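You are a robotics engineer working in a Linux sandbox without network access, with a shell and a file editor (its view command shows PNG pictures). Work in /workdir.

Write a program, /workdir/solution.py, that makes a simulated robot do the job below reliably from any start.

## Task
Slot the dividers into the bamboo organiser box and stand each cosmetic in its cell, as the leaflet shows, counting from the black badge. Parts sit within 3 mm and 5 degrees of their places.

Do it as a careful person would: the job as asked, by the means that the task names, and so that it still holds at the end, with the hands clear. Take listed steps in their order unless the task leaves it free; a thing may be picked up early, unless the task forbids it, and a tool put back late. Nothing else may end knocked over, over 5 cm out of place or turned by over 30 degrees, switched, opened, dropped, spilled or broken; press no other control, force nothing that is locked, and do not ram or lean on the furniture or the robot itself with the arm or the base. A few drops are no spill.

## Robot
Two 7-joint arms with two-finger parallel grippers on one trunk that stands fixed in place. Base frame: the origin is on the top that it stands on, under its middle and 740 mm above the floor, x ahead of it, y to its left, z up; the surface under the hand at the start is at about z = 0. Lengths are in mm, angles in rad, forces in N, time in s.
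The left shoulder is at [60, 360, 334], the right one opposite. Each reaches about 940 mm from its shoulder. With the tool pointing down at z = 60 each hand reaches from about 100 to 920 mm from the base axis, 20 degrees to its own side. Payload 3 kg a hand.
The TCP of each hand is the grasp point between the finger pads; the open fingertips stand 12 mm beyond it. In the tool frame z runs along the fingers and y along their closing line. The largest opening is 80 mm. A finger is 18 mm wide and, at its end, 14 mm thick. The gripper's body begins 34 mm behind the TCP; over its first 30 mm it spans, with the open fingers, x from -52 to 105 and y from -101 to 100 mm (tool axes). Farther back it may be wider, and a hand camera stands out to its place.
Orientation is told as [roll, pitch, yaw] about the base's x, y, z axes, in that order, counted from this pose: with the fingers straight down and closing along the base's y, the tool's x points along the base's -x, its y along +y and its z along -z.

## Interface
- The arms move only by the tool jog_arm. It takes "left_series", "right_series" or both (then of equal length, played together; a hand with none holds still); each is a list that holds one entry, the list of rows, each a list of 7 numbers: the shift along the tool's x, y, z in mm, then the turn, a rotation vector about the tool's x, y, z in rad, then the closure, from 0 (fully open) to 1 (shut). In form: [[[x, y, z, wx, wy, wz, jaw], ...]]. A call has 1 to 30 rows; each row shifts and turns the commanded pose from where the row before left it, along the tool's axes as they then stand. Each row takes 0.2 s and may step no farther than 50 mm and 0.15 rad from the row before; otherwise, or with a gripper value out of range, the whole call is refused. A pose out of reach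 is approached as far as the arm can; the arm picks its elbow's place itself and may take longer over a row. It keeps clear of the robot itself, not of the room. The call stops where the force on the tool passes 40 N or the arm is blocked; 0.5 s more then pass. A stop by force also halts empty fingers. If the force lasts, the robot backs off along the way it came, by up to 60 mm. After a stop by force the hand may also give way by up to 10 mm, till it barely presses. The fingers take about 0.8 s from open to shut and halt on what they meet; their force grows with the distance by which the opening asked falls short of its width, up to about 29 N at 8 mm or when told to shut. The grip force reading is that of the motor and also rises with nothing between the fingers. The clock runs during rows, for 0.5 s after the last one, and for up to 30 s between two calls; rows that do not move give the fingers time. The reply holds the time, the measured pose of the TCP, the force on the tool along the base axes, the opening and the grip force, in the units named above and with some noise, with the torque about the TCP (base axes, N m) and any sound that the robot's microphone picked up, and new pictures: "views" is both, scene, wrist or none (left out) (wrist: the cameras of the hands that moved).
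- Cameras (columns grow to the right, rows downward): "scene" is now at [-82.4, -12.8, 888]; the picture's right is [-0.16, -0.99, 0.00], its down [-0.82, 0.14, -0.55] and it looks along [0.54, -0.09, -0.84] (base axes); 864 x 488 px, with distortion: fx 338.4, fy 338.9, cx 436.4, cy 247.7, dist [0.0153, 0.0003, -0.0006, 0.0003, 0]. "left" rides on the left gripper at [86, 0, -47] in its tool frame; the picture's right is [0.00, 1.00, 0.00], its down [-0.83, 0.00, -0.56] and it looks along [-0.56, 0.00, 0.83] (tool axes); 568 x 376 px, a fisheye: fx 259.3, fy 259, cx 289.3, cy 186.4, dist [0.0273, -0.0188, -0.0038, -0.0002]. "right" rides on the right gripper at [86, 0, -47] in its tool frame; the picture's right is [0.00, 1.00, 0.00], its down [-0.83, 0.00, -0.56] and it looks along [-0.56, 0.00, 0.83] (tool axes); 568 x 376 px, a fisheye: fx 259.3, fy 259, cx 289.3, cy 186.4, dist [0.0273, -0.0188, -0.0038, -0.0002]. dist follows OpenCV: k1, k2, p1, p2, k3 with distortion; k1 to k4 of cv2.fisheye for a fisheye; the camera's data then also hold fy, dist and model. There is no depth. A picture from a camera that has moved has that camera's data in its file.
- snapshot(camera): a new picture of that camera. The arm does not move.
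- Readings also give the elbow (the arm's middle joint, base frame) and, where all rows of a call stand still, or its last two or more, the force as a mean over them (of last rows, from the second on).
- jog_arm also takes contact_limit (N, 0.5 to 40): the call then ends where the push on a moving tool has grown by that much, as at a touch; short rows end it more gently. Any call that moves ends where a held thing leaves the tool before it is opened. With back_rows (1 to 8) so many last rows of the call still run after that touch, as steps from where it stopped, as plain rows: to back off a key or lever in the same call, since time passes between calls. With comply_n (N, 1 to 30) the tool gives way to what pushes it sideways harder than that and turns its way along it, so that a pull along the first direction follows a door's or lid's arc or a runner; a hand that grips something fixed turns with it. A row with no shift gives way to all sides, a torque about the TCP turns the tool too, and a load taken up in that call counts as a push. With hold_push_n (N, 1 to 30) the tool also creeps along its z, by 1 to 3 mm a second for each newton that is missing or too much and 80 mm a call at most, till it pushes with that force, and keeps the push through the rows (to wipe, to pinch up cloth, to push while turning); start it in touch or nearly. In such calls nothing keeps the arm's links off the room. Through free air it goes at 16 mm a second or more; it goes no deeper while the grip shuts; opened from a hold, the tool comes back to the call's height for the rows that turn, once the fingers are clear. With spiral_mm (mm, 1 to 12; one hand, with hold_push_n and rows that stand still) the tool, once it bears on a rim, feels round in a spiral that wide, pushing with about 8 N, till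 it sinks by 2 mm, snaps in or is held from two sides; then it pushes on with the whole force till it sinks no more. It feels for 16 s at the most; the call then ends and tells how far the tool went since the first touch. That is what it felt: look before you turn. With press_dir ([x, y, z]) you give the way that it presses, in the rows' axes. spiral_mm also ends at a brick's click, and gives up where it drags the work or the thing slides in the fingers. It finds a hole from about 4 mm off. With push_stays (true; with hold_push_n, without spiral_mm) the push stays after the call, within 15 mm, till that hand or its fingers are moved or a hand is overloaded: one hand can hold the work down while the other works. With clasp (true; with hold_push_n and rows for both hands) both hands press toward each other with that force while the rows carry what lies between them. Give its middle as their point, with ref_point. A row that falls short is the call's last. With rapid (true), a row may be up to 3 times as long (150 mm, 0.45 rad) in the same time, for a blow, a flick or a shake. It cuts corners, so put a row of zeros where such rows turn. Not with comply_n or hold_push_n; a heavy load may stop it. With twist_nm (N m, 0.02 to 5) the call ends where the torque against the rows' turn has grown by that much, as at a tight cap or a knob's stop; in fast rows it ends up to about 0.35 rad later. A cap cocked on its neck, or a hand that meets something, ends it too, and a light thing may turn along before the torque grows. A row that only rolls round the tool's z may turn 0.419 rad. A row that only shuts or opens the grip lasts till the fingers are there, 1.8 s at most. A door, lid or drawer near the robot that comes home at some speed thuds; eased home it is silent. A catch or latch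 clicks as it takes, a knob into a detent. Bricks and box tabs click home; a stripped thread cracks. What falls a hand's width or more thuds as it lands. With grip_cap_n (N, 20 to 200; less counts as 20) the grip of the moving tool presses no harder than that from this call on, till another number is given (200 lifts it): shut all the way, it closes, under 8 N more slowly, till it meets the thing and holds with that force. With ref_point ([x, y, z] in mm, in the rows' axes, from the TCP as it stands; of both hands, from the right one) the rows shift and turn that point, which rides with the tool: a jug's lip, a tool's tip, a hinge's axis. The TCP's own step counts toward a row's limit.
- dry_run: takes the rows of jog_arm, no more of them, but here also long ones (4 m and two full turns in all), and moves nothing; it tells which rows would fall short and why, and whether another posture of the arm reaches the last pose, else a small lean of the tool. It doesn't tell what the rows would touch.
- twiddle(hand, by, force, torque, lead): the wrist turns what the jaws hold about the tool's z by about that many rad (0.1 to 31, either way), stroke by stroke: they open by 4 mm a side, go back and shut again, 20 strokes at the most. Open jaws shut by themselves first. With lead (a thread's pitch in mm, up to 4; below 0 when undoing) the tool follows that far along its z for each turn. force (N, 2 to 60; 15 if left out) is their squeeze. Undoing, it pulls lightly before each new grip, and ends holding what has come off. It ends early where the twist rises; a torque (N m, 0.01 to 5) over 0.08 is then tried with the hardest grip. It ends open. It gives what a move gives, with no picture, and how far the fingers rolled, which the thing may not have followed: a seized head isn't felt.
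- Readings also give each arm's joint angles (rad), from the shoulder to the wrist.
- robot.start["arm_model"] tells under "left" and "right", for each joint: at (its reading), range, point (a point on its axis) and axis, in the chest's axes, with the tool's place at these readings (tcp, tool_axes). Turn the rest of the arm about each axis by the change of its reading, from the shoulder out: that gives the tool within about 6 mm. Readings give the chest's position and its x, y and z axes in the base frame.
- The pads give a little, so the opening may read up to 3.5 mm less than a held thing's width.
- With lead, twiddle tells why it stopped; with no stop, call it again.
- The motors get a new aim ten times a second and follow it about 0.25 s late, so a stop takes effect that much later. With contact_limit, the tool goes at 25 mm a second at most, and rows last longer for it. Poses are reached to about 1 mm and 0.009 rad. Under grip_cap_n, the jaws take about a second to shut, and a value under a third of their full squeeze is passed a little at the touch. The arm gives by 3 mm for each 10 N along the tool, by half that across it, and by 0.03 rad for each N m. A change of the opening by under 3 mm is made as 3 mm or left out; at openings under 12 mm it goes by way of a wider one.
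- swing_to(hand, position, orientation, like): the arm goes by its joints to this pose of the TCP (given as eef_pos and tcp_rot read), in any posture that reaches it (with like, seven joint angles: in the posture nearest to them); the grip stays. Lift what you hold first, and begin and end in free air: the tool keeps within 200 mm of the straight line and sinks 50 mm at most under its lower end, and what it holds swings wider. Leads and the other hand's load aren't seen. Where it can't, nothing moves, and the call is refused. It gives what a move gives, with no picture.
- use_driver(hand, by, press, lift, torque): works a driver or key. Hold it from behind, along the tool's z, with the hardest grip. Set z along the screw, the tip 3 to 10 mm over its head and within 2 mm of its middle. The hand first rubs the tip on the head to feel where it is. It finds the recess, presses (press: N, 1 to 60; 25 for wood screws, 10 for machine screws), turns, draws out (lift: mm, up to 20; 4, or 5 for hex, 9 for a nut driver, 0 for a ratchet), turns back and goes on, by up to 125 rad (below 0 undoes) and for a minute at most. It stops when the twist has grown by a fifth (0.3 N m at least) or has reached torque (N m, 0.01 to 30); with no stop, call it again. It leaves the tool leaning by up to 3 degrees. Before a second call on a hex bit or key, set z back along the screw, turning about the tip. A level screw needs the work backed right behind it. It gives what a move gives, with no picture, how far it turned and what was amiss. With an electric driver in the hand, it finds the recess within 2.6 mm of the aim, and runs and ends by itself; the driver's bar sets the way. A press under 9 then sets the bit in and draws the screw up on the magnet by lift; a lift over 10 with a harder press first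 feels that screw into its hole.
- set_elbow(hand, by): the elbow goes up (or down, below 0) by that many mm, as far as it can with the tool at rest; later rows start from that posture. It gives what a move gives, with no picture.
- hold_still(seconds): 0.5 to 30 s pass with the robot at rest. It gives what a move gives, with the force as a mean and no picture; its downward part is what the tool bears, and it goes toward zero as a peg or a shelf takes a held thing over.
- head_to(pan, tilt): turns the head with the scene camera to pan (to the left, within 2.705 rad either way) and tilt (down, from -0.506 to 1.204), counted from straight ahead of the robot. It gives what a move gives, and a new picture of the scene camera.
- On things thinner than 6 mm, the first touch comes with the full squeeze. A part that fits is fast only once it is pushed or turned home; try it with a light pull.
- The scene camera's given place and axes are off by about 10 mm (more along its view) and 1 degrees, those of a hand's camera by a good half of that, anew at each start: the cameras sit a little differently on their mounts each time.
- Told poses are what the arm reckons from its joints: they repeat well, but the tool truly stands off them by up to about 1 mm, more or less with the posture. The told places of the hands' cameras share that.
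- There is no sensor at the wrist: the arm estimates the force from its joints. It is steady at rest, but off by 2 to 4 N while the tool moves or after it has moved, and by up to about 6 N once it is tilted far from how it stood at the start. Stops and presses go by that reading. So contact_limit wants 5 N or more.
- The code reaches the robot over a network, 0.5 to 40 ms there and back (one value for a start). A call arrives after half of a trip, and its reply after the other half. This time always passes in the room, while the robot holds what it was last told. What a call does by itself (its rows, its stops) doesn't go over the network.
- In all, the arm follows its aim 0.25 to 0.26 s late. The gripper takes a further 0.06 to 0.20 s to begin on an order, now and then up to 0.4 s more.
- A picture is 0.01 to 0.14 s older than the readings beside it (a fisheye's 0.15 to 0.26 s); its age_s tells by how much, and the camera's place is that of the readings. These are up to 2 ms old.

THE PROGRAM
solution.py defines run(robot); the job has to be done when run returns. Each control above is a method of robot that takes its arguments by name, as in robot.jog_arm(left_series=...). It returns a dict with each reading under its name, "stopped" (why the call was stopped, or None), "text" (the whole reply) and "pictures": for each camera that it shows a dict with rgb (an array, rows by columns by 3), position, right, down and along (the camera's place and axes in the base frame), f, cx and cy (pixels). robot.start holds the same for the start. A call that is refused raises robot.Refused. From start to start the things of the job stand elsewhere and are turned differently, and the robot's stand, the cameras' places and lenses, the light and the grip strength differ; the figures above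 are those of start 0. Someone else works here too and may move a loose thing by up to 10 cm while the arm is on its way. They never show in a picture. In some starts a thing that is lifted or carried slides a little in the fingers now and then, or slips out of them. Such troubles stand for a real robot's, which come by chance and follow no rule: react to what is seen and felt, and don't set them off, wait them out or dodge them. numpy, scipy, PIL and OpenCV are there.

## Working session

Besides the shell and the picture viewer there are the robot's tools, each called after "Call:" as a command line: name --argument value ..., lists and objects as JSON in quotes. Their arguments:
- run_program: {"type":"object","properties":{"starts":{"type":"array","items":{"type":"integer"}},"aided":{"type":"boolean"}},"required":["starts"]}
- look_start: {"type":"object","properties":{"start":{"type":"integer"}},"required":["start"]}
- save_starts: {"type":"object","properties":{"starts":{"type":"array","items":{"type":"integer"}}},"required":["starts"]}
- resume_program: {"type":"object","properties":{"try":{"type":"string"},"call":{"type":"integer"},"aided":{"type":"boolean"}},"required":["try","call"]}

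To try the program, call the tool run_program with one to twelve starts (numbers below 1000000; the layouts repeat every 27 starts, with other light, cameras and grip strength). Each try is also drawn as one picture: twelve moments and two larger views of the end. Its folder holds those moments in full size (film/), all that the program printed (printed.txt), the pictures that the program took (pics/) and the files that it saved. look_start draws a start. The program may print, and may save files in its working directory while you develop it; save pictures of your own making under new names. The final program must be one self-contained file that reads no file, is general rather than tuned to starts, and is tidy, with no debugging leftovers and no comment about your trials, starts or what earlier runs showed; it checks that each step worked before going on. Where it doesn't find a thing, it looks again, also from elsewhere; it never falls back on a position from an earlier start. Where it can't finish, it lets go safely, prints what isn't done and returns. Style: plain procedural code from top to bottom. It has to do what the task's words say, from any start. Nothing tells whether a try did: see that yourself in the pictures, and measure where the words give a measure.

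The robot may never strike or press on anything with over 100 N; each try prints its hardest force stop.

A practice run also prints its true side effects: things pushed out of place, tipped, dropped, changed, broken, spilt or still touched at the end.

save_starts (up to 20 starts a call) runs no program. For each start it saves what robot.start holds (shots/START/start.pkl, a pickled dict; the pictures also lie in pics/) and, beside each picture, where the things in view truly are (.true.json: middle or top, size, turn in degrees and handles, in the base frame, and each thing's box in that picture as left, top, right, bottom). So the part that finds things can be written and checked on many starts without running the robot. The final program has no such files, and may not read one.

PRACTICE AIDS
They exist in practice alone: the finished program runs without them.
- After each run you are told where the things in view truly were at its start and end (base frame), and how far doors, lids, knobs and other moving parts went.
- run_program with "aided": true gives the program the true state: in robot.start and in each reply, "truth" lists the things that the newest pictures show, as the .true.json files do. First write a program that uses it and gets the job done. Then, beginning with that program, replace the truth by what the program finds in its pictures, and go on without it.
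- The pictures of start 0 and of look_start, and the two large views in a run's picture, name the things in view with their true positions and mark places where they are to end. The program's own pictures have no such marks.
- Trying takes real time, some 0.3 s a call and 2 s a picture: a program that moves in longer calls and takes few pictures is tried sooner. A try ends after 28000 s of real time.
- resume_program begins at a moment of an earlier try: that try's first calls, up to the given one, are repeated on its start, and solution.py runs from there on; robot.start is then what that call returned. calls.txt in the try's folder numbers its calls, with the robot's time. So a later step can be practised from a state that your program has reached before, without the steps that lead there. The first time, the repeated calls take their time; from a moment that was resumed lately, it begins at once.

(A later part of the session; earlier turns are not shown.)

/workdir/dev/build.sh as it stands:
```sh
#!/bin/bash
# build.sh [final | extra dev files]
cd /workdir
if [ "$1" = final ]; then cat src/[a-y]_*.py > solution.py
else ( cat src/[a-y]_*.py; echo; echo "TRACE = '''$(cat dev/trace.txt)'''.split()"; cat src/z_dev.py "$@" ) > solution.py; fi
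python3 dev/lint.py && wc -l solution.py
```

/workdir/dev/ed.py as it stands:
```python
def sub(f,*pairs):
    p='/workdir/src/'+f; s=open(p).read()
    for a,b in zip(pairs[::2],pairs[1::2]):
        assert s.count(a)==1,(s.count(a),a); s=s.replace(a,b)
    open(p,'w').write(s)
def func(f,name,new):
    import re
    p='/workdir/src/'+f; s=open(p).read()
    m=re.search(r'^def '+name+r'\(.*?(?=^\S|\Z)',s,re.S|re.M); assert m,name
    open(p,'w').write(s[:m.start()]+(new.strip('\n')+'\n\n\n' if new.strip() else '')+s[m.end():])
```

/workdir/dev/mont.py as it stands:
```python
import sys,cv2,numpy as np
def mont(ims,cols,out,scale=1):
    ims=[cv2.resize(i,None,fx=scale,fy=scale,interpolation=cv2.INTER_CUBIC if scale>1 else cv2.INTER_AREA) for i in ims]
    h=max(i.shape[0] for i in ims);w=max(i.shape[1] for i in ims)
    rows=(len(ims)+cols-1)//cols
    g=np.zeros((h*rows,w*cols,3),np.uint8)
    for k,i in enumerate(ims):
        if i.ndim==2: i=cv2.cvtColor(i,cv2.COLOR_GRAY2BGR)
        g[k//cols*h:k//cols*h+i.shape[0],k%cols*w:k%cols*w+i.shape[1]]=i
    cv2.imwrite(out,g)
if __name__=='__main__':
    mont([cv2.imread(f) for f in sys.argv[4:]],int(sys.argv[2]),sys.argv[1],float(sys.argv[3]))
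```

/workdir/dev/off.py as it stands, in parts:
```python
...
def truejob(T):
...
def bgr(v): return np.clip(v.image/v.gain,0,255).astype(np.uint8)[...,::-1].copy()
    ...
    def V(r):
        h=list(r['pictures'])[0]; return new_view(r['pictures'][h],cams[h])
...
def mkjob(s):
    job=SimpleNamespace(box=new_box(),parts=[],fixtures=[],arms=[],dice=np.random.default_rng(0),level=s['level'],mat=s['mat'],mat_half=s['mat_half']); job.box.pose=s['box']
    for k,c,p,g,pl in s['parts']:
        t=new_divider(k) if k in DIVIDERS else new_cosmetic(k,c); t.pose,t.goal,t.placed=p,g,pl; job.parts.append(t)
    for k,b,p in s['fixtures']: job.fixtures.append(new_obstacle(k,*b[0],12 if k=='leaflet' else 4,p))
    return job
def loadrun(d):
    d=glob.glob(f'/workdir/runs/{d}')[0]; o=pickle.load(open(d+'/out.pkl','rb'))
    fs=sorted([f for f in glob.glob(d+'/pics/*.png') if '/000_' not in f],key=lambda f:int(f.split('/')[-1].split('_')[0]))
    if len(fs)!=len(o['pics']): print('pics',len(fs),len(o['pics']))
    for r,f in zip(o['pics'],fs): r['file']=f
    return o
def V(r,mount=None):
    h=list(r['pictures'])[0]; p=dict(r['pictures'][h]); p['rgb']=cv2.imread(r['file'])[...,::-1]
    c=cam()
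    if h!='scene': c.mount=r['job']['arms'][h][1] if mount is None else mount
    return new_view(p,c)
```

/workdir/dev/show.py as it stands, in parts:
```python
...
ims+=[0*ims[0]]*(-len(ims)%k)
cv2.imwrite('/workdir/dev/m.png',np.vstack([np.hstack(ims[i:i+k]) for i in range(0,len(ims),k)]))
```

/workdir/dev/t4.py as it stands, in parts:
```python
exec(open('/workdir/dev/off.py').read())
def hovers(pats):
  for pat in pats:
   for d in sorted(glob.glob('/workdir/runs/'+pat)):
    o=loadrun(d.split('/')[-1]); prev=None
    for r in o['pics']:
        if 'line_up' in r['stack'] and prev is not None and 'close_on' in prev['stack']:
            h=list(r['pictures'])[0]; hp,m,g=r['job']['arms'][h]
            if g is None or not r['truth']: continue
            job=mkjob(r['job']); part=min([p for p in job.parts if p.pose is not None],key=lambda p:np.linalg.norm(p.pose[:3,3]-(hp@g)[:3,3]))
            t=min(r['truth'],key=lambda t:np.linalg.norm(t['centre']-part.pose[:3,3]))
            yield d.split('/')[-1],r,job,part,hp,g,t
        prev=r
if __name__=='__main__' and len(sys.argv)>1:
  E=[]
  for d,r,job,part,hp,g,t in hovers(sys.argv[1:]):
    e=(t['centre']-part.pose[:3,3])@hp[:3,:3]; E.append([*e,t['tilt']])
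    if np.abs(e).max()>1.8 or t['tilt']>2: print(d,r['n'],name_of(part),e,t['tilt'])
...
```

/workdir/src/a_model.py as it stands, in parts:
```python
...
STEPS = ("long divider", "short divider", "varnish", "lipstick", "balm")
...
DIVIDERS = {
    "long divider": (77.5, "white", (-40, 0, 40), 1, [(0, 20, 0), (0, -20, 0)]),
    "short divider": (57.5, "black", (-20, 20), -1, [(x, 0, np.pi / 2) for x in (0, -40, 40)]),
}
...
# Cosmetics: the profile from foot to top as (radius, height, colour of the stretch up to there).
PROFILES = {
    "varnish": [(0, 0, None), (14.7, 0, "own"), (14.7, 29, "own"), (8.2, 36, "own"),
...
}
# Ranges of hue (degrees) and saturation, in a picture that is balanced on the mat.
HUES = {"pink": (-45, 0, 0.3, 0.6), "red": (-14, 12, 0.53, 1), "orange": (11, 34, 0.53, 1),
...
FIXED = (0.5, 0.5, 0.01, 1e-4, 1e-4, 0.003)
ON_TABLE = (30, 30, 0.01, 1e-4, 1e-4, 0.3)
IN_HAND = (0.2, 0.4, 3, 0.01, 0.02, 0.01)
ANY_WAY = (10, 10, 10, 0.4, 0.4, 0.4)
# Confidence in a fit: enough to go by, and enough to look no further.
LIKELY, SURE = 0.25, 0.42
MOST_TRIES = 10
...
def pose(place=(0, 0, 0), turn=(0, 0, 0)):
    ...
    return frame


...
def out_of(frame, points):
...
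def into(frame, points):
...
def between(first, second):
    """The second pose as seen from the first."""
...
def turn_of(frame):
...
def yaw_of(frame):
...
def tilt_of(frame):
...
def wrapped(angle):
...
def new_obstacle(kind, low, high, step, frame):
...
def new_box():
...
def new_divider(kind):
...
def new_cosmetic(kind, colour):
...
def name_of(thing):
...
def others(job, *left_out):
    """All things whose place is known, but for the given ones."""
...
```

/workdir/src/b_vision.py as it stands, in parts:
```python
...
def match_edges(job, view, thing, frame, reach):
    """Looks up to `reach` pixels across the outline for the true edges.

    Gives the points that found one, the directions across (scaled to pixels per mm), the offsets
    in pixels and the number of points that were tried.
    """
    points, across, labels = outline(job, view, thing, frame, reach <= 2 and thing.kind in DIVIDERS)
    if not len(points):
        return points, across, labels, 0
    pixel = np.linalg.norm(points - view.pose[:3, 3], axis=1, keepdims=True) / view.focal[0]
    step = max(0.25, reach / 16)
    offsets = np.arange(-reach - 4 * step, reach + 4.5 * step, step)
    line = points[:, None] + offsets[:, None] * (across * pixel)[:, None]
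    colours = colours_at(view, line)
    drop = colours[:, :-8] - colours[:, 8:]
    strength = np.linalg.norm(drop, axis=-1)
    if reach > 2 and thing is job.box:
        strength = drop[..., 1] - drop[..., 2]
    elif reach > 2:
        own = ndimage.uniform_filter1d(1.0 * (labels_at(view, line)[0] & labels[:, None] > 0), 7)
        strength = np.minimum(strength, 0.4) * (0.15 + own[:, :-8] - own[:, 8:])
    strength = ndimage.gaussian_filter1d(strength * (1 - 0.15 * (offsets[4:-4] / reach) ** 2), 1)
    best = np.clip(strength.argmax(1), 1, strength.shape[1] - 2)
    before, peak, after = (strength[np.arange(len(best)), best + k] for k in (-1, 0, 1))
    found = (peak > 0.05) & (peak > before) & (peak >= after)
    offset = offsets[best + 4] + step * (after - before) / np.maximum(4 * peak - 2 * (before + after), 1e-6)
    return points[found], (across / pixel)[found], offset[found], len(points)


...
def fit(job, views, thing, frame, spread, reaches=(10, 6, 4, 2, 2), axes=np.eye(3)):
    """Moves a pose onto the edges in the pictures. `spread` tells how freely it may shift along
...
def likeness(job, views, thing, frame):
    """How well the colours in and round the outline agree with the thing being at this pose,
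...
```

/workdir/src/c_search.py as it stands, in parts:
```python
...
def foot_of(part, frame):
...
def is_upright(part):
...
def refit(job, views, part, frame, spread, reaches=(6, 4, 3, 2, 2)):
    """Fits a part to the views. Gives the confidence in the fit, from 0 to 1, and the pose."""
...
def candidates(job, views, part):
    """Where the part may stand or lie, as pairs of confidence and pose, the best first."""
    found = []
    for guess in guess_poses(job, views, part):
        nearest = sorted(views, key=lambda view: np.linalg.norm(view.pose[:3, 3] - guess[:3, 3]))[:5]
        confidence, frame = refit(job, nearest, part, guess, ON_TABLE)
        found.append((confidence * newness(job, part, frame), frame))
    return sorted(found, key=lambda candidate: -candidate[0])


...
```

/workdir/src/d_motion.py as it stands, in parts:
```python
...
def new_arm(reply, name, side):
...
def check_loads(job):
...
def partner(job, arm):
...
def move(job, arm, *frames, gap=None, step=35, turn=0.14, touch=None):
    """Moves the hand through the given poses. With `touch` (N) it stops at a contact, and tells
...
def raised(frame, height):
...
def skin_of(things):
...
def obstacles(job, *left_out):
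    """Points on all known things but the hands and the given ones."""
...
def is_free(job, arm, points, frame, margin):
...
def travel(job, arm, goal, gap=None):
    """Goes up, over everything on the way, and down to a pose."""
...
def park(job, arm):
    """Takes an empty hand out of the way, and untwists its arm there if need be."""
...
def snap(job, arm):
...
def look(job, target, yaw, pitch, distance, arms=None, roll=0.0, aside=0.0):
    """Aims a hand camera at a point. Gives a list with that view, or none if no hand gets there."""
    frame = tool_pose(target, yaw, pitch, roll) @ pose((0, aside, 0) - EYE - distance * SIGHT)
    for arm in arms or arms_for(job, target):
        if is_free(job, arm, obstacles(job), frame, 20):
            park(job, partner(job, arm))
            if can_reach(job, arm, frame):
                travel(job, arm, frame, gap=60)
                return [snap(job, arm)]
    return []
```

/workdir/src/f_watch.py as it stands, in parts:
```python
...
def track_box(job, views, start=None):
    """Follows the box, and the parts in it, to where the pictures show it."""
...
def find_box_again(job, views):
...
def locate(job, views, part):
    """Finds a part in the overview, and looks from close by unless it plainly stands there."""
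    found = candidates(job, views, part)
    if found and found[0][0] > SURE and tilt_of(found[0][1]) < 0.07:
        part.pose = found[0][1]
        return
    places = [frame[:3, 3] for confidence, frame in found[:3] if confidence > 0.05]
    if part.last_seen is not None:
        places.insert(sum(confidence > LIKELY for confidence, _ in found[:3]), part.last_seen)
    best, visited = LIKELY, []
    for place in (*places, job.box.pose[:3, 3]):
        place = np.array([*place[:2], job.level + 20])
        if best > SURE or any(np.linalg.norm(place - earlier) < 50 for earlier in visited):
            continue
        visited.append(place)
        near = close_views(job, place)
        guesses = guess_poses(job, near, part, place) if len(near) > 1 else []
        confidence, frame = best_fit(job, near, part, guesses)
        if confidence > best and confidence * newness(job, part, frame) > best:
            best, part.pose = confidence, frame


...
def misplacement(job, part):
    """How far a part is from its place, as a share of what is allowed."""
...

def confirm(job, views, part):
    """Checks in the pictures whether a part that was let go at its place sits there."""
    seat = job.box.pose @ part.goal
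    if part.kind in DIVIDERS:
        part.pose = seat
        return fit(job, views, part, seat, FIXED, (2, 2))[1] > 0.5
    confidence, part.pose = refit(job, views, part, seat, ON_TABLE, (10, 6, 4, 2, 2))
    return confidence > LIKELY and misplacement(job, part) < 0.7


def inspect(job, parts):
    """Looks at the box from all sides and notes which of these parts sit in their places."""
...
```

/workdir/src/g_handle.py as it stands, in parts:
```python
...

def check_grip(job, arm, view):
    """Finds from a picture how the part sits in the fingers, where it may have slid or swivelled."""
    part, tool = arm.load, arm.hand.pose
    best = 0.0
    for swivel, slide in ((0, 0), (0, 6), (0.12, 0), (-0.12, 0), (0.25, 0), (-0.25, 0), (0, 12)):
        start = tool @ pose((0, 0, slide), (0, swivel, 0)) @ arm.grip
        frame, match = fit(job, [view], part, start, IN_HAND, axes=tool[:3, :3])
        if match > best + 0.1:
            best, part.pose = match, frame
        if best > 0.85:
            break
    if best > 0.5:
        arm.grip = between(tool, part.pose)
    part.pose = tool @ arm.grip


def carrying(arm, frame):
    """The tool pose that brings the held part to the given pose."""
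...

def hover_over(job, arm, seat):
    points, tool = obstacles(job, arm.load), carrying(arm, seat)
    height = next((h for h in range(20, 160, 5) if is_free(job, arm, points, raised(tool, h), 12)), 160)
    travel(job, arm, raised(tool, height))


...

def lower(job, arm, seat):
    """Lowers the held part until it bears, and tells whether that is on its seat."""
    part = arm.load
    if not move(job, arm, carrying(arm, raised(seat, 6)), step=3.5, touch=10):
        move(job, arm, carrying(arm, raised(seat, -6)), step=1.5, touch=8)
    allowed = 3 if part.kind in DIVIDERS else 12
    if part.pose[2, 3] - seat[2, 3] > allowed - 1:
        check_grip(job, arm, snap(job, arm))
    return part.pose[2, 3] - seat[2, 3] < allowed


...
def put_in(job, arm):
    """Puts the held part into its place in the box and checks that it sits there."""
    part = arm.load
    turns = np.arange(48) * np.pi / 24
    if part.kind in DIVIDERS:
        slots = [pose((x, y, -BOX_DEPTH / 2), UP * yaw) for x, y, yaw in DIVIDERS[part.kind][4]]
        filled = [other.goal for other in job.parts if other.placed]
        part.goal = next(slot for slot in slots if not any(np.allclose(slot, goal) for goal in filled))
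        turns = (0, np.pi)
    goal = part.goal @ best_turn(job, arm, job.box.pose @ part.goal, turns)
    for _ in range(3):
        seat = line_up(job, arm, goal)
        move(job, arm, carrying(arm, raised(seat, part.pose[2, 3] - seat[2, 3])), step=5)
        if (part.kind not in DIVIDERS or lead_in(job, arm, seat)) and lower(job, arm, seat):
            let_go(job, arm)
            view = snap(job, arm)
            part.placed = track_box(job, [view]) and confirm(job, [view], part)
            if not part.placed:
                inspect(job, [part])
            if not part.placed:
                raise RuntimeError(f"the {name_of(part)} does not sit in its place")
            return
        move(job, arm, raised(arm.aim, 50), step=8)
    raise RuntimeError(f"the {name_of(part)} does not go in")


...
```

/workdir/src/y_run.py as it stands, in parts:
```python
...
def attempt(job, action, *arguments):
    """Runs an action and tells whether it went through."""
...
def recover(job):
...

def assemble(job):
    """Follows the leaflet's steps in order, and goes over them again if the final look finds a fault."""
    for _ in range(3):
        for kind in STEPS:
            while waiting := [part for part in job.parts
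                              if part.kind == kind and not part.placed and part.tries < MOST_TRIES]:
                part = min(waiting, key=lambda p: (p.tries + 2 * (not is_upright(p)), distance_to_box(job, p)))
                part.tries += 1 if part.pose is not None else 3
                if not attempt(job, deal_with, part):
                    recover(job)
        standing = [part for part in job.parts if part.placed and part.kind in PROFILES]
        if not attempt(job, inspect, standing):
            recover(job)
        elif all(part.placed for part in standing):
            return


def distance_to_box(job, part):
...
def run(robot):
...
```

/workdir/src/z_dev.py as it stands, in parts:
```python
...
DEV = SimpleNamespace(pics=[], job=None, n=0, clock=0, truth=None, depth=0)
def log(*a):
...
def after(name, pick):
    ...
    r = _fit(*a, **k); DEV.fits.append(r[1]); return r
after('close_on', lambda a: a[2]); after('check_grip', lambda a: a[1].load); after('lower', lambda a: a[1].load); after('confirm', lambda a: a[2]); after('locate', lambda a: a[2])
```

```bash
cd /workdir && cat > /tmp/e.py <<'EOF'
exec(open('/workdir/dev/ed.py').read())
sub('b_vision.py','pixel = np.linalg.norm(points - view.pose[:3, 3], axis=1, keepdims=True) / view.focal[0]','pixel = np.maximum(np.linalg.norm(points - view.pose[:3, 3], axis=1, keepdims=True), 160) / view.focal[0]')
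sub('a_model.py','IN_HAND = (0.2, 0.4, 3, 0.01, 0.02, 0.01)','IN_HAND = (0.2, 1.0, 3, 0.01, 0.04, 0.01)')
func('g_handle.py','check_grip','''
def check_grip(job, arm, view):
    """Finds from a picture how the part sits in the fingers, where it may have slid or swivelled."""
    part, tool = arm.load, arm.hand.pose
    part.pose = tool @ arm.grip
    best = fit(job, [view], part, part.pose, UNMOVED, (3, 2, 2), tool[:3, :3])[1] + 0.06
    for swivel, slide in itertools.product((0, 0.12, -0.12, 0.25, -0.25), (0, 7)):
        start = tool @ pose((0, 0, slide), (0, swivel, 0)) @ arm.grip
        frame, match = fit(job, [view], part, start, IN_HAND, (6, 4, 3, 2, 2), tool[:3, :3])
        change = between(tool, frame) @ np.linalg.inv(arm.grip)
        score = match - 0.2 * abs(turn_of(change)[1]) + 0.01 * min(change[2, 3], 0)
        if score > max(best, 0.55):
            best, part.pose = score, frame
    arm.grip = between(tool, part.pose)
''')
sub('a_model.py','ANY_WAY =','UNMOVED = (0.2, 1.0, 0.2, 0.01, 0.002, 0.01)\nANY_WAY =')
EOF
python3 /tmp/e.py; cat > dev/t5.py <<'EOF'
import sys; sys.argv=sys.argv[:1]
exec(open('/workdir/dev/t4.py').read())
np.set_printoptions(precision=1)
res={}
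for d,r,job,part,hp,g,t in hovers(['015*','017*']):
    v=V(r)
    for sw,sl in((0,0),(0,4),(0,10),(.06,0),(-.08,3),(.18,2)):
        arm=SimpleNamespace(load=part,hand=SimpleNamespace(pose=hp),grip=np.linalg.inv(pose((0,0,sl),(0,sw,0)))@g)
        check_grip(job,arm,v)
        foot=(0,0,-part.height/2); e=out_of(arm.grip,foot)-out_of(g,foot)
        res.setdefault((part.kind,sw,sl),[]).append([e[0],e[2],np.degrees(turn_of(arm.grip@np.linalg.inv(g))[1])])
for k,v in res.items(): print(k,len(v),'rms',np.sqrt(np.mean(np.square(v),0)),'max',np.abs(v).max(0))
EOF
time python3 dev/t5.py
```

```text
('long divider', 0, 0) 16 rms [0.2 1.8 0.7] max [0.7 4.9 2.1]
('long divider', 0, 4) 16 rms [0.8 3.2 1.3] max [2.4 4.  3.7]
('long divider', 0, 10) 16 rms [1.1 5.9 2.9] max [ 3.5 10.   9.9]
('long divider', 0.06, 0) 16 rms [2.1 3.8 3.5] max [ 5.9  8.1 10.4]
('long divider', -0.08, 3) 16 rms [2.9 3.1 5.3] max [ 9.4  5.6 17.1]
('long divider', 0.18, 2) 16 rms [2.4 3.2 4.4] max [ 6.1  5.8 12.5]
('short divider', 0, 0) 20 rms [0.1 0.6 0.2] max [0.3 2.9 0.7]
('short divider', 0, 4) 20 rms [0.1 1.  0.3] max [0.3 2.3 0.8]
('short divider', 0, 10) 20 rms [0.5 1.3 1.1] max [1.9 3.1 4.2]
('short divider', 0.06, 0) 20 rms [2.3 2.1 3.9] max [ 6.2  4.3 11.3]
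('short divider', -0.08, 3) 20 rms [3.2 1.9 6. ] max [ 9.6  4.  18.1]
('short divider', 0.18, 2) 20 rms [1.7 2.2 2.9] max [1.9 4.7 3.7]
('varnish', 0, 0) 32 rms [0.2 1.5 0.4] max [0.6 2.7 1. ]
('varnish', 0, 4) 32 rms [0.3 1.6 0.4] max [0.8 4.  1.2]
('varnish', 0, 10) 32 rms [0.3 1.6 0.4] max [0.7 2.8 1.1]
('varnish', 0.06, 0) 32 rms [2.1 2.4 1. ] max [3.4 3.8 2.6]
('varnish', -0.08, 3) 32 rms [3.  1.9 2.6] max [5.3 3.3 4.6]
('varnish', 0.18, 2) 32 rms [2.4 2.4 1.3] max [3.7 4.  2.7]
('lipstick', 0, 0) 26 rms [0.9 1.4 1.3] max [1.5 2.3 2.2]
('lipstick', 0, 4) 26 rms [1.1 1.7 1.5] max [1.6 2.4 2.3]
('lipstick', 0, 10) 26 rms [1.7 2.5 1.7] max [4.6 5.7 2.9]
('lipstick', 0.06, 0) 26 rms [3.  3.2 1.9] max [4.2 4.7 3.4]
('lipstick', -0.08, 3) 26 rms [2.6 3.6 1.6] max [3.9 5.3 3.5]
('lipstick', 0.18, 2) 26 rms [2.8 4.1 1.3] max [3.5 5.  2.6]
('balm', 0, 0) 24 rms [1.3 2.4 2.3] max [1.8 3.5 3.3]
('balm', 0, 4) 24 rms [1.7 3.  2.2] max [3.9 5.5 3.4]
('balm', 0, 10) 24 rms [1.8 3.1 2.4] max [3.5 5.3 3.3]
('balm', 0.06, 0) 24 rms [2.5 3.7 2.1] max [3.4 4.9 3.4]
('balm', -0.08, 3) 24 rms [2.3 3.5 2.3] max [4.2 5.2 4.6]
('balm', 0.18, 2) 24 rms [2.6 3.9 2.1] max [3.3 5.1 3.1]
real	1m54.603s
user	1m54.282s
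sys	0m0.176s
```

```bash
cd /workdir && cat runs/017_start*/moves.txt | grep "lower" | grep -o "stopped in row.*" | sed 's/row [0-9]*//; s/left\|right//' | cut -c1-110| sort | uniq -c | sort -rn | head; grep "put_in/lower" runs/017_start3/moves.txt | cut -c1-125 | head -12
```

```text
     89 stopped in  ( hand): the force on the tool changed by as much as was asked; the commanded pose now lies on the
      1 stopped in  ( hand): the force on the tool passed its limit at 40 N (the readings are from after the stop); th
224 379.1 deal_with/put_in/lower right 7 [539.3, -100.2, 51.8] [0.005, 0.007, 1.568] [0.4, 0.4, 0.7] 3.7 [0.4, 0.5, 0.1, 2.2,
225 381.4 deal_with/put_in/lower right 10 [539.3, -100.1, 46.4] [0.004, 0.004, 1.569] [-0.1, 1.0, 1.4] 3.7 [0.4, 0.5, 0.1, 2.
281 470.6 deal_with/put_in/lower right 7 [578.5, -100.8, 52.0] [0.004, -0.007, 1.571] [1.3, 1.9, 1.0] 3.7 [0.4, 0.6, 0.0, 2.1
282 472.8 deal_with/put_in/lower right 9 [578.9, -100.6, 46.2] [0.0, -0.002, 1.571] [-0.6, 0.1, 1.2] 3.7 [0.4, 0.6, 0.0, 2.1,
300 500.6 deal_with/put_in/lower right 7 [559.5, -100.2, 51.7] [0.004, 0.009, -3.138] [2.0, -0.4, 1.2] 3.3 [0.2, 0.5, 0.2, 2.
301 502.3 deal_with/put_in/lower right 9 [559.5, -100.1, 44.6] [0.004, 0.009, -3.138] [-0.5, -0.7, 1.3] 3.3 [0.2, 0.6, 0.2, 2
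319 530.6 deal_with/put_in/lower right 7 [559.2, -142.0, 52.1] [-0.003, 0.004, 0.0] [-0.5, 2.3, -0.8] 3.3 [0.5, 0.5, -0.1, 2.
320 532.4 deal_with/put_in/lower right 10 [559.5, -141.7, 46.1] [-0.003, 0.004, 0.0] [-0.6, 0.8, 1.1] 3.3 [0.5, 0.5, -0.1, 2.
747 1361.6 deal_with/put_in/lower left 15 [519.9, -80.9, 86.0] [0.006, -0.002, -1.311] [-0.3, 0.6, -0.9] 17.0 [0.8, 0.6, -0.1
748 1363.6 deal_with/put_in/lower left 10 [520.2, -81.1, 81.2] [0.006, -0.002, -1.311] [-0.8, 0.4, 0.4] 17.0 [0.8, 0.6, -0.1,
765 1388.3 deal_with/put_in/lower left 14 [519.4, -162.5, 86.8] [-0.005, 0.003, -1.171] [0.6, 0.5, -0.2] 17.0 [0.9, 0.8, -0.0
766 1390.8 deal_with/put_in/lower left 10 [519.6, -162.8, 80.4] [-0.005, 0.003, -1.171] [0.3, 0.5, 1.8] 17.0 [0.9, 0.8, -0.0,
```

```bash
cd /workdir && cat > dev/t6.py <<'EOF'
exec(open('/workdir/dev/off.py').read())
def first_overview(d):
    o=loadrun(d); R=[]
    for r in o['pics']:
        if 'overview' in r['stack']: R.append(r)
        elif R: break
    nxt=r
    job=mkjob(nxt['job']); views=[V(r) for r in R]; job.first_views=views
    job.fixtures=[f for f in job.fixtures if f.kind!='holder']
    return o,job,views
if len(sys.argv)>1:
  for d in sys.argv[1:]:
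    o,job,views=first_overview(d); T=truejob(o['truth'])
    for p in job.parts[:2]: p.pose=None
    p=job.parts[0]
    for t in T.parts[:2]:
        near=sorted(views,key=lambda v:np.linalg.norm(v.pose[:3,3]-t.pose[:3,3]))[:5]
        f,m=fit(job,near,p,t.pose,ON_TABLE,(6,4,3,2,2)); print(d,'true',round(m,2),round(likeness(job,near,p,f),2))
    job.parts[1].pose=T.parts[1].pose
    print([(round(c,2),f[:3,3].round().tolist()) for c,f in candidates(job,views,p)])
  cv2.imwrite('dev/m.png',np.vstack([np.hstack([bgr(v),np.repeat(np.uint8((v.labels&2>0)*255)[...,None],3,2)]) for v in near[:2]]))
EOF
python3 dev/t6.py 017_start4 017_start8 017_start3
```

```text
017_start4 true 0.7 0.78
017_start4 true 0.8 0.88
[(np.float64(0.52), [620.0, -331.0, 25.0]), (np.float64(0.0), [683.0, -64.0, 17.0]), (np.float64(0.0), [565.0, -330.0, 25.0]), (np.float64(0.0), [565.0, -370.0, 25.0]), (np.float64(0.0), [565.0, -291.0, 25.0]), (np.float64(0.0), [687.0, -16.0, 17.0])]
017_start8 true 0.6 0.7
017_start8 true 0.8 0.84
[(np.float64(0.42), [672.0, -148.0, 25.0]), (np.float64(0.21), [477.0, -351.0, 17.0]), (np.float64(0.12), [596.0, -0.0, 25.0]), (np.float64(0.0), [633.0, -187.0, 25.0]), (np.float64(0.0), [633.0, -187.0, 25.0]), (np.float64(0.0), [661.0, -215.0, 25.0])]
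017_start3 true 0.69 0.79
017_start3 true 0.76 0.87
[(np.float64(0.54), [619.0, -330.0, 25.0]), (np.float64(0.2), [337.0, -365.0, 25.0]), (np.float64(0.2), [338.0, -294.0, 25.0]), (np.float64(0.12), [540.0, -441.0, 25.0]), (np.float64(0.0), [564.0, -330.0, 25.0]), (np.float64(0.0), [564.0, -368.0, 25.0])]
```

View /workdir/dev/m.png

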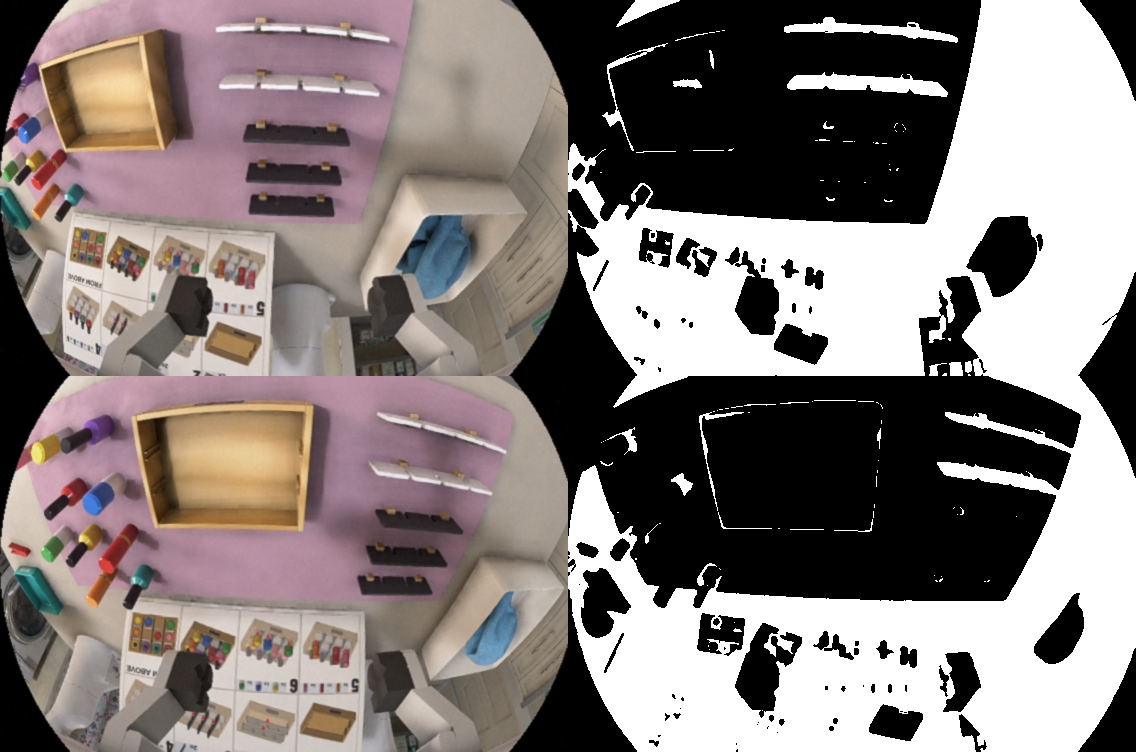

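```bash
cd /workdir && cat > /tmp/e.py <<'EOF'
exec(open('/workdir/dev/ed.py').read())
s=open('/workdir/src/a_model.py').read()
a,b=s.index('PROFILES = {'),s.index('# Ranges of hue')
s=s[:a]+s[a:b].replace('14.7','14.9').replace('11.7','11.9').replace('14.2','14.4')+s[b:]
open('/workdir/src/a_model.py','w').write(s)
sub('f_watch.py','''    found = candidates(job, views, part)
    if found and found[0][0] > SURE and tilt_of(found[0][1]) < 0.07:
        part.pose = found[0][1]
        return
''','''    found = []
    for _ in range(4):
        found = sorted(found + candidates(job, views, part), key=lambda candidate: -candidate[0])
        if found and found[0][0] > SURE and tilt_of(found[0][1]) < 0.07:
            part.pose = found[0][1]
            return
''','found[:3] if confidence > 0.05]','found[:8] if confidence > 0.05]','in found[:3]), part.last_seen)','in found[:8]), part.last_seen)')
sub('c_search.py','as pairs of confidence and pose, the best first.','as pairs of confidence and pose.','    return sorted(found, key=lambda candidate: -candidate[0])','    return found')
sub('a_model.py','UNMOVED = (0.2, 1.0, 0.2, 0.01, 0.002, 0.01)','SLIDING = (0.1, 1.0, 4, 0.01, 0.001, 0.01)')
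EOF
python3 /tmp/e.py; cat > dev/t7.py <<'EOF'
import sys; sys.argv=sys.argv[:1]
exec(open('/workdir/dev/t4.py').read())
np.set_printoptions(precision=2)
res={}
for d,r,job,part,hp,g,t in hovers(['015*','017*']):
    v=V(r)
    for sw,sl in((0,0),(0,4),(0,10),(.06,0),(-.08,3),(.18,2)):
        start=hp@np.linalg.inv(pose((0,0,sl),(0,sw,0)))@g
        f,m=fit(job,[v],part,start,SLIDING,(6,4,3,2,2),hp[:3,:3])
        dz=(between(hp,f)-between(hp,start))[2,3]
        f2,m2=fit(job,[v],part,start,IN_HAND,(10,6,4,3,2,2),hp[:3,:3])
        res.setdefault((part.kind,sw,sl),[]).append([dz,m,m2-m,np.degrees(turn_of(between(hp,f2)@np.linalg.inv(g))[1])])
for k,v in res.items(): print(k,'mean',np.mean(v,0),'min',np.min(v,0),'max',np.max(v,0))
EOF
time python3 dev/t7.py
```

```text
('long divider', 0, 0) mean [-0.53  0.89 -0.01 -0.26] min [-1.9   0.75 -0.06 -1.  ] max [1.61 1.   0.03 0.7 ]
('long divider', 0, 4) mean [ 2.64  0.87 -0.01 -0.14] min [ 0.94  0.75 -0.13 -0.93] max [5.16 1.   0.08 1.24]
('long divider', 0, 10) mean [ 5.87  0.83 -0.01  0.09] min [ 2.11  0.71 -0.1  -1.01] max [8.9  0.98 0.05 1.44]
('long divider', 0.06, 0) mean [ 0.52  0.76  0.04 -2.17] min [-1.94  0.54 -0.04 -5.  ] max [ 3.68  0.95  0.21 -0.61]
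('long divider', -0.08, 3) mean [1.48 0.77 0.02 2.6 ] min [-1.98  0.62 -0.09  0.25] max [3.91 0.94 0.16 4.64]
('long divider', 0.18, 2) mean [  0.46   0.62   0.02 -10.15] min [ -3.99   0.45  -0.2  -12.45] max [ 5.46  0.77  0.2  -8.46]
('short divider', 0, 0) mean [-0.23  0.92 -0.   -0.17] min [-2.03  0.79 -0.   -1.02] max [1.28 1.   0.   0.33]
('short divider', 0, 4) mean [ 3.67  0.92 -0.   -0.35] min [ 1.9   0.79 -0.02 -1.19] max [5.13 1.   0.   0.12]
('short divider', 0, 10) mean [ 2.18  0.7  -0.04 -0.06] min [-1.28  0.51 -0.27 -1.32] max [8.59 1.   0.05 0.62]
('short divider', 0.06, 0) mean [ 0.71  0.84  0.01 -2.79] min [-1.16  0.71  0.   -3.58] max [ 3.55  0.89  0.03 -2.27]
('short divider', -0.08, 3) mean [1.96 0.77 0.04 2.95] min [-0.97  0.69 -0.02  2.11] max [4.93 0.88 0.12 4.44]
('short divider', 0.18, 2) mean [ 2.67  0.65  0.01 -9.19] min [-2.67  0.47 -0.07 -9.64] max [ 7.49  0.76  0.15 -8.25]
('varnish', 0, 0) mean [-1.44  0.92  0.   -0.22] min [-2.84  0.78 -0.04 -1.1 ] max [0.25 1.   0.04 0.65]
('varnish', 0, 4) mean [ 2.52  0.93 -0.   -0.21] min [ 1.11  0.78 -0.04 -1.07] max [4.16 1.   0.02 0.65]
('varnish', 0, 10) mean [5.12 0.71 0.13 0.09] min [ 1.44  0.46 -0.09 -1.04] max [8.94 1.   0.45 3.06]
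('varnish', 0.06, 0) mean [ 0.61  0.63  0.2  -0.02] min [-0.63  0.45 -0.04 -2.3 ] max [3.61 0.82 0.4  1.1 ]
('varnish', -0.08, 3) mean [-0.14  0.72  0.03  2.87] min [-1.33  0.52 -0.11 -1.31] max [1.21 0.81 0.28 5.66]
('varnish', 0.18, 2) mean [ 5.05  0.42  0.02 -9.23] min [  1.26   0.24  -0.09 -10.87] max [ 6.76  0.66  0.18 -6.91]
('lipstick', 0, 0) mean [-1.35  0.88  0.01  1.16] min [-2.41  0.71 -0.09  0.46] max [0.78 0.96 0.15 1.97]
('lipstick', 0, 4) mean [2.44 0.9  0.   1.39] min [ 1.56  0.76 -0.12  0.53] max [4.23 0.96 0.17 2.12]
('lipstick', 0, 10) mean [3.16 0.72 0.08 1.26] min [ 0.95  0.61 -0.09 -1.58] max [7.97 0.96 0.31 2.29]
('lipstick', 0.06, 0) mean [ 0.99  0.72  0.06 -1.28] min [-0.14  0.55 -0.04 -3.49] max [5.8  0.88 0.31 2.  ]
('lipstick', -0.08, 3) mean [-1.57  0.66  0.19  0.96] min [-2.63  0.52 -0.01  0.08] max [0.04 0.79 0.28 2.61]
('lipstick', 0.18, 2) mean [ 4.59  0.5   0.03 -8.98] min [  1.5    0.23  -0.06 -10.77] max [ 7.82  0.71  0.19 -6.73]
('balm', 0, 0) mean [-1.81  0.84  0.08  2.03] min [-3.34  0.68 -0.11  0.93] max [-0.05  1.    0.25  3.13]
('balm', 0, 4) mean [1.16 0.85 0.08 2.03] min [ 0.23  0.69 -0.05  0.54] max [2.52 1.   0.22 3.08]
('balm', 0, 10) mean [5.53 0.75 0.12 1.7 ] min [ 0.94  0.47 -0.35 -1.3 ] max [7.46 0.97 0.42 3.06]
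('balm', 0.06, 0) mean [-1.18  0.64  0.1  -0.78] min [-2.98  0.46 -0.03 -3.05] max [2.26 0.85 0.47 2.57]
('balm', -0.08, 3) mean [-1.24  0.71  0.17  1.69] min [-2.31  0.49  0.    0.95] max [0.19 0.94 0.31 2.58]
('balm', 0.18, 2) mean [ 1.95  0.48  0.02 -9.51] min [  0.79   0.2   -0.12 -10.87] max [ 3.75  0.67  0.24 -8.39]
real	0m32.375s
user	0m32.162s
sys	0m0.196s
```

```bash
cd /workdir && cat > /tmp/e.py <<'EOF'
exec(open('/workdir/dev/ed.py').read())
sub('a_model.py','(14.4, 28, "white")','(14.4, 28.5, "white")','IN_HAND = (0.2, 1.0, 3, 0.01, 0.04, 0.01)','IN_SLOT = (0.5, 0.5, 3, 0.01, 0.03, 0.003)\nIN_HAND = (3, 0.5, 6, 0.01, 0.2, 0.01)')
func('g_handle.py','check_grip','''
def has_slid(job, arm, view):
    """Whether the hand's own picture shows its load elsewhere than where it was gripped."""
    part, tool = arm.load, arm.hand.pose
    frame, match = fit(job, [view], part, part.pose, SLIDING, (6, 4, 3, 2, 2), tool[:3, :3])
    return match < 0.72 or not -3.5 < (frame - part.pose)[:3, 3] @ tool[:3, 2] < 2


def measure_grip(job, arm):
    """Finds with both hand cameras how far the load has slid and swivelled in the fingers."""
    part, helper = arm.load, partner(job, arm)
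    move(job, arm, raised(arm.aim, max(job.level + 85 - foot_of(part, part.pose), 0)), step=12)
    views = [snap(job, arm)]
    tool = arm.hand.pose
    side = np.arctan2(*(helper.rest - tool)[1::-1, 3])
    for yaw in sorted(yaw_of(tool) + np.array([-2.1, -1, 1, 2.1]), key=lambda yaw: abs(wrapped(yaw - side)))[:2]:
        for distance in (270, 320):
            views += look(job, part.pose[:3, 3], yaw, -0.5, distance, [helper]) if len(views) < 2 else []
    check_loads(job)
    best, measured = 0.5, part.pose
    for swivel, slide in itertools.product((0, 0.12, -0.12, 0.25, -0.25, 0.4, -0.4, 0.6, -0.6), (0, 8)):
        start = tool @ pose((0, 0, slide), (0, swivel, 0)) @ arm.grip
        frame, match = fit(job, views, part, start, IN_HAND, (10, 8, 6, 4, 3, 2, 2), tool[:3, :3])
        if match > best + 0.03:
            best, measured = match, frame
    arm.grip = between(tool, measured)
    park(job, helper)
''')
func('g_handle.py','line_up','''
def line_up(job, arm, goal, measured):
    """Brings the held part over its place in the box, checking both in a picture."""
    for _ in range(5):
        hover_over(job, arm, job.box.pose @ goal)
        view = snap(job, arm)
        check_loads(job)
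        if not measured and has_slid(job, arm, view):
            measure_grip(job, arm)
            measured = True
        elif not track_box(job, [view]):
            move(job, arm, raised(arm.aim, 130))
            find_box_again(job, [snap(job, arm)])
        elif np.linalg.norm(between(job.box.pose @ goal, arm.load.pose)[:2, 3]) < 5:
            return job.box.pose @ goal
    raise RuntimeError(f"the {name_of(arm.load)} could not be lined up")
''')
func('g_handle.py','lower','''
def lower(job, arm, seat):
    """Lowers the held part until it bears, and tells whether that is on its seat."""
    if not move(job, arm, carrying(arm, raised(seat, 6)), step=3, touch=10):
        move(job, arm, carrying(arm, raised(seat, -5)), step=1, touch=8)
    return arm.load.pose[2, 3] - seat[2, 3] < (2.5 if arm.load.kind in DIVIDERS else 12)
''')
sub('g_handle.py','''    for _ in range(3):
        seat = line_up(job, arm, goal)
''','''    for repeated in (False, True, True):
        seat = line_up(job, arm, goal, repeated)
''','''        move(job, arm, raised(arm.aim, 50), step=8)
''','''        move(job, arm, raised(arm.aim, 50), step=8)
        measure_grip(job, arm)
''','''    hover_over(job, arm, seat)
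    check_grip(job, arm, snap(job, arm))
''','''    hover_over(job, arm, seat)
    if has_slid(job, arm, snap(job, arm)):
        measure_grip(job, arm)
        hover_over(job, arm, seat)
''')
sub('d_motion.py','''        if is_free(job, arm, obstacles(job), frame, 20):
''','''        idle_hands = [other.hand for other in job.arms if not other.load]
        if is_free(job, arm, skin_of(others(job, *idle_hands)), frame, 20):
''')
func('f_watch.py','confirm','''
def confirm(job, views, part):
    """Checks in the pictures whether a part that was let go at its place sits there."""
    seat = job.box.pose @ part.goal
    if part.kind in DIVIDERS:
        part.pose, match = fit(job, views, part, seat, IN_SLOT if len(views) > 1 else FIXED, (3, 2, 2), seat[:3, :3])
        return match > 0.5 and misplacement(job, part) < 0.8
    confidence, part.pose = refit(job, views, part, seat, ON_TABLE, (10, 6, 4, 2, 2))
    return confidence > LIKELY and misplacement(job, part) < 0.7
''')
sub('z_dev.py',"after('check_grip', lambda a: a[1].load)","after('has_slid', lambda a: a[1].load); after('measure_grip', lambda a: a[1].load)")
EOF
python3 /tmp/e.py; cat > dev/t8.py <<'EOF'
exec(open('/workdir/dev/off.py').read())
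np.set_printoptions(precision=1)
E=[]
for d in sorted(sum([glob.glob('/workdir/runs/'+p) for p in sys.argv[1:]],[])):
    o=loadrun(d.split('/')[-1]); R=[r for r in o['pics'][-4:] if 'inspect' in r['stack']]
    job=mkjob(o['job']); views=[V(r) for r in R]
    close_views=lambda *a: views
    P=[p for p in job.parts if p.placed]; inspect(job,P)
    T=R[-1]['truth']; tb=pose(T[0]['centre'],(0,0,yaw_of(job.box.pose)))
    print(d[-10:],len(views),[p.placed for p in P].count(False),'div z',np.array([between(job.box.pose@p.goal,p.pose)[2,3] for p in P if p.kind in DIVIDERS]),'cos',np.array([3*misplacement(job,p) for p in P if p.kind not in DIVIDERS]))
    E+=[between(job.box.pose,p.pose)[:2,3]-into(tb,np.array(t['centre']))[:2] for p,t in zip(job.parts[5:],T[-10:])]
    out=[]
    for p in P[:4]:
        g=p.goal; p.goal=raised(g,-4); out.append(confirm(job,views,p)); p.goal=g; confirm(job,views,p)
    print(out)
print(np.std(E,0),np.mean(E,0))
EOF
python3 dev/t8.py '017*' | sed 's/np.//g'
```

```text
017_start1 4 0 div z [0.6 0.3 0.3 0.1 0.5] cos [0.7 1.2 0.9 0.4 1.3 0.9 0.3 0.5 0.9 1.1]
[False_, False_, False_, False_]
017_start3 4 0 div z [0.6 0.9 1.9 1.4] cos [0.4 1.2 0.4 0.2 1.6 0.4 0.7 0.8 1.  0.6]
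[False_, False_, False_, False_]
017_start4 4 0 div z [0.8 0.7 0.8 0.9] cos [1.3 1.  1.4 0.3 0.2 1.5 0.4 0.7 0.7 1.3]
[False_, False_, False_, False_]
017_start5 4 0 div z [0.8 0.5 1.  0.8] cos [0.7 0.4 0.9 1.4 0.7 0.6 0.4 1.  0.7 1.9]
[False_, False_, False_, False_]
017_start8 4 0 div z [0.6 0.4 1.5 0.9 1.3] cos [1.  1.4 0.4 0.7 0.7 1.2 0.7 1.1 0.7 0.8]
[False_, False_, False_, False_]
017_start9 4 0 div z [0.6 0.5 1.4 1. ] cos [0.1 0.6 0.7 0.3 0.6 1.4 1.6 0.4 1.9 2. ]
[False_, False_, False_, False_]
[0.3 0.5] [-0. -0.]
```

```bash
cd /workdir && cat > /tmp/e.py <<'EOF'
exec(open('/workdir/dev/ed.py').read())
sub('f_watch.py','misplacement(job, part) < 0.8','misplacement(job, part) < 1')
func('y_run.py','assemble','''
def fill_in(job, parts):
    """Puts these parts in, in the leaflet's order, until a look from all sides finds no fault."""
    for _ in range(4):
        while waiting := [part for part in parts if not part.placed and part.tries < MOST_TRIES]:
            part = min(waiting, key=lambda p: (STEPS.index(p.kind), p.tries + 2 * (not is_upright(p)),
                                               distance_to_box(job, p)))
            part.tries += 1 if part.pose is not None else 3
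            if not attempt(job, deal_with, part):
                recover(job)
        placed = [part for part in parts if part.placed]
        if not attempt(job, inspect, placed):
            recover(job)
        elif all(part.placed for part in placed):
            return


def assemble(job):
    for kinds in (STEPS[:1], STEPS[1:2], STEPS[2:]):
        fill_in(job, [part for part in job.parts if part.kind in kinds])
''')
EOF
python3 /tmp/e.py; cat > dev/mk.py <<'EOF'
# mk.py run call 'DROPS literal' 'python to run'  -> dev solution that restores the job state at that picture call
import sys,pickle,base64,subprocess
o=pickle.load(open(f'/workdir/runs/{sys.argv[1]}/out.pkl','rb'))
i=next(i for i,r in enumerate(o['pics']) if r['n']>=int(sys.argv[2])); print('resume at',o['pics'][i]['n'],o['pics'][i]['stack'][-3:],'next',o['pics'][i+1]['stack'][-2:])
open('/tmp/x.py','w').write(f'''
import base64
STATE=pickle.loads(base64.b64decode({base64.b64encode(pickle.dumps(o['pics'][i+1]['job']))!r}))
DROPS={sys.argv[3]}
'''+open('/workdir/dev/inject.py').read()+'''
def _run(robot):
    s=STATE
    job=SimpleNamespace(robot=robot,arms=[new_arm(robot.start,"left",1),new_arm(robot.start,"right",-1)],box=new_box(),parts=[],fixtures=[],level=s['level'],mat=s['mat'],mat_half=s['mat_half'],first_views=[],dice=np.random.default_rng(0))
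    job.box.pose=s['box']; DEV.job=job
    for k,c,p,g,pl in s['parts']:
        t=new_divider(k) if k in DIVIDERS else new_cosmetic(k,c); t.pose,t.goal,t.placed=p,g,pl; job.parts.append(t)
    for k,b,p in s['fixtures']: job.fixtures.append(new_obstacle(k,*b[0],12 if k=='leaflet' else 4,p))
    for a in job.arms: a.camera.mount=s['arms'][a.name][1]; a.gap=a.opening
    P=lambda *k: [p for p in job.parts if p.kind in k or name_of(p) in k]
    '''+sys.argv[4]+'''
    print([name_of(p) for p in job.parts if not p.placed])
''')
subprocess.run(['/workdir/dev/build.sh','/tmp/x.py'])
EOF
cat > dev/inject.py <<'EOF'
_put_in=put_in
def put_in(job,arm):
    todo=DROPS.get(name_of(arm.load))
    if todo:
        how,*a=todo.pop(0); log('INJECT',name_of(arm.load),how,a)
        if how=='at':   # absolute x,y,z of the tcp, yaw change, pitch, roll: let it fall there
            f=pose((a[0],a[1],a[2]),(0,0,a[3]))@pose(turn=turn_of(arm.aim))@pose(turn=(a[5],a[4],0))
            travel(job,arm,f); move(job,arm,gap=60); move(job,arm,raised(arm.aim,40)); move(job,arm,gap=0)
        if how=='belief':  # swivel, slide: make the believed grip wrong
            arm.grip=np.linalg.inv(pose((0,0,a[1]),(0,a[0],0)))@arm.grip
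    return _put_in(job,arm)
EOF
echo "calibrate read_leaflet survey deal_with inspect free_hands stand_up clear_neighbour set_down find_box_again prepare plan_handover" > dev/trace.txt
python3 dev/mk.py 015_start2 214 "{'purple varnish':[('belief',.12,3)],'red varnish':[('at',520,-280,110,0,.7,0)],'teal varnish':[('at',420,85,120,0,0,.5)]}" "fill_in(job,P('varnish'))"
```

```text
unused: ['sys']
1699 solution.py
resume at 214 ['deal_with', 'put_in', 'snap'] next ['close_on', 'snap']
```

Call:
resume_program --try "015_start2" --call 214 --aided true

```text
start 2: the program ran to its end; ended at 1028 s after 403 calls; force stops 0; side effects: none; picture: runs/018_start2/film.png
truly, at the start (base frame, mm): bamboo organiser box middle [560.0, -100.0, 29.0], turned 90.0 degrees; long divider middle [620.0, -330.0, 26.0], turned 90.0 degrees; long divider middle [565.0, -330.0, 26.0], turned 90.0 degrees; short divider middle [505.0, -330.0, 26.0], turned 90.0 degrees; short divider middle [450.0, -330.0, 26.0], turned 90.0 degrees; short divider middle [395.0, -330.0, 26.0], turned 90.0 degrees; nail varnish middle [540.0, 120.0, 45.0], turned 90.0 degrees; nail varnish middle [390.0, 50.0, 45.0], turned 90.0 degrees; nail varnish middle [615.0, 50.0, 45.0], turned 90.0 degrees; nail varnish middle [465.0, 120.0, 45.0], turned 90.0 degrees; lipstick tube middle [615.0, 190.0, 46.0], turned 90.0 degrees; lipstick tube middle [465.0, 50.0, 46.0], turned 90.0 degrees; lipstick tube middle [390.0, 120.0, 46.0], turned 90.0 degrees; balm stick middle [465.0, 190.0, 39.0], turned 90.0 degrees; balm stick middle [540.0, 50.0, 39.0], turned 90.0 degrees; balm stick middle [615.0, 120.0, 39.0], turned 90.0 degrees
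truly, at the end (base frame, mm): bamboo organiser box middle [560.0, -101.0, 29.0], turned 90.0 degrees; long divider middle [580.0, -101.0, 32.0], turned 90.0 degrees; long divider middle [540.0, -101.0, 32.0], turned 90.0 degrees; short divider middle [560.0, -101.0, 32.0], turned 0.0 degrees; short divider middle [560.0, -141.0, 32.0], turned 0.0 degrees; short divider middle [561.0, -61.0, 32.0], turned -180.0 degrees; nail varnish middle [520.0, -161.0, 51.0], turned 92.0 degrees; nail varnish middle [520.0, -121.0, 51.0], turned 59.0 degrees; nail varnish middle [521.0, -80.0, 51.0], turned 87.0 degrees; nail varnish middle [520.0, -41.0, 51.0], turned 87.0 degrees; lipstick tube middle [615.0, 190.0, 46.0], turned 90.0 degrees; lipstick tube middle [464.0, 48.0, 46.0], turned 90.0 degrees; lipstick tube middle [390.0, 120.0, 46.0], turned 90.0 degrees; balm stick middle [465.0, 190.0, 39.0], turned 90.0 degrees; balm stick middle [420.0, -58.0, 39.0], turned 93.0 degrees; balm stick middle [615.0, 120.0, 39.0], turned 90.0 degrees
Setback: the left hand did not get to its aim: None.
Setback: the teal varnish slipped out of the fingers.
Setback: the yellow varnish does not sit in its place.
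['pink lipstick', 'red lipstick', 'orange lipstick', 'green balm', 'blue balm', 'yellow balm']
```

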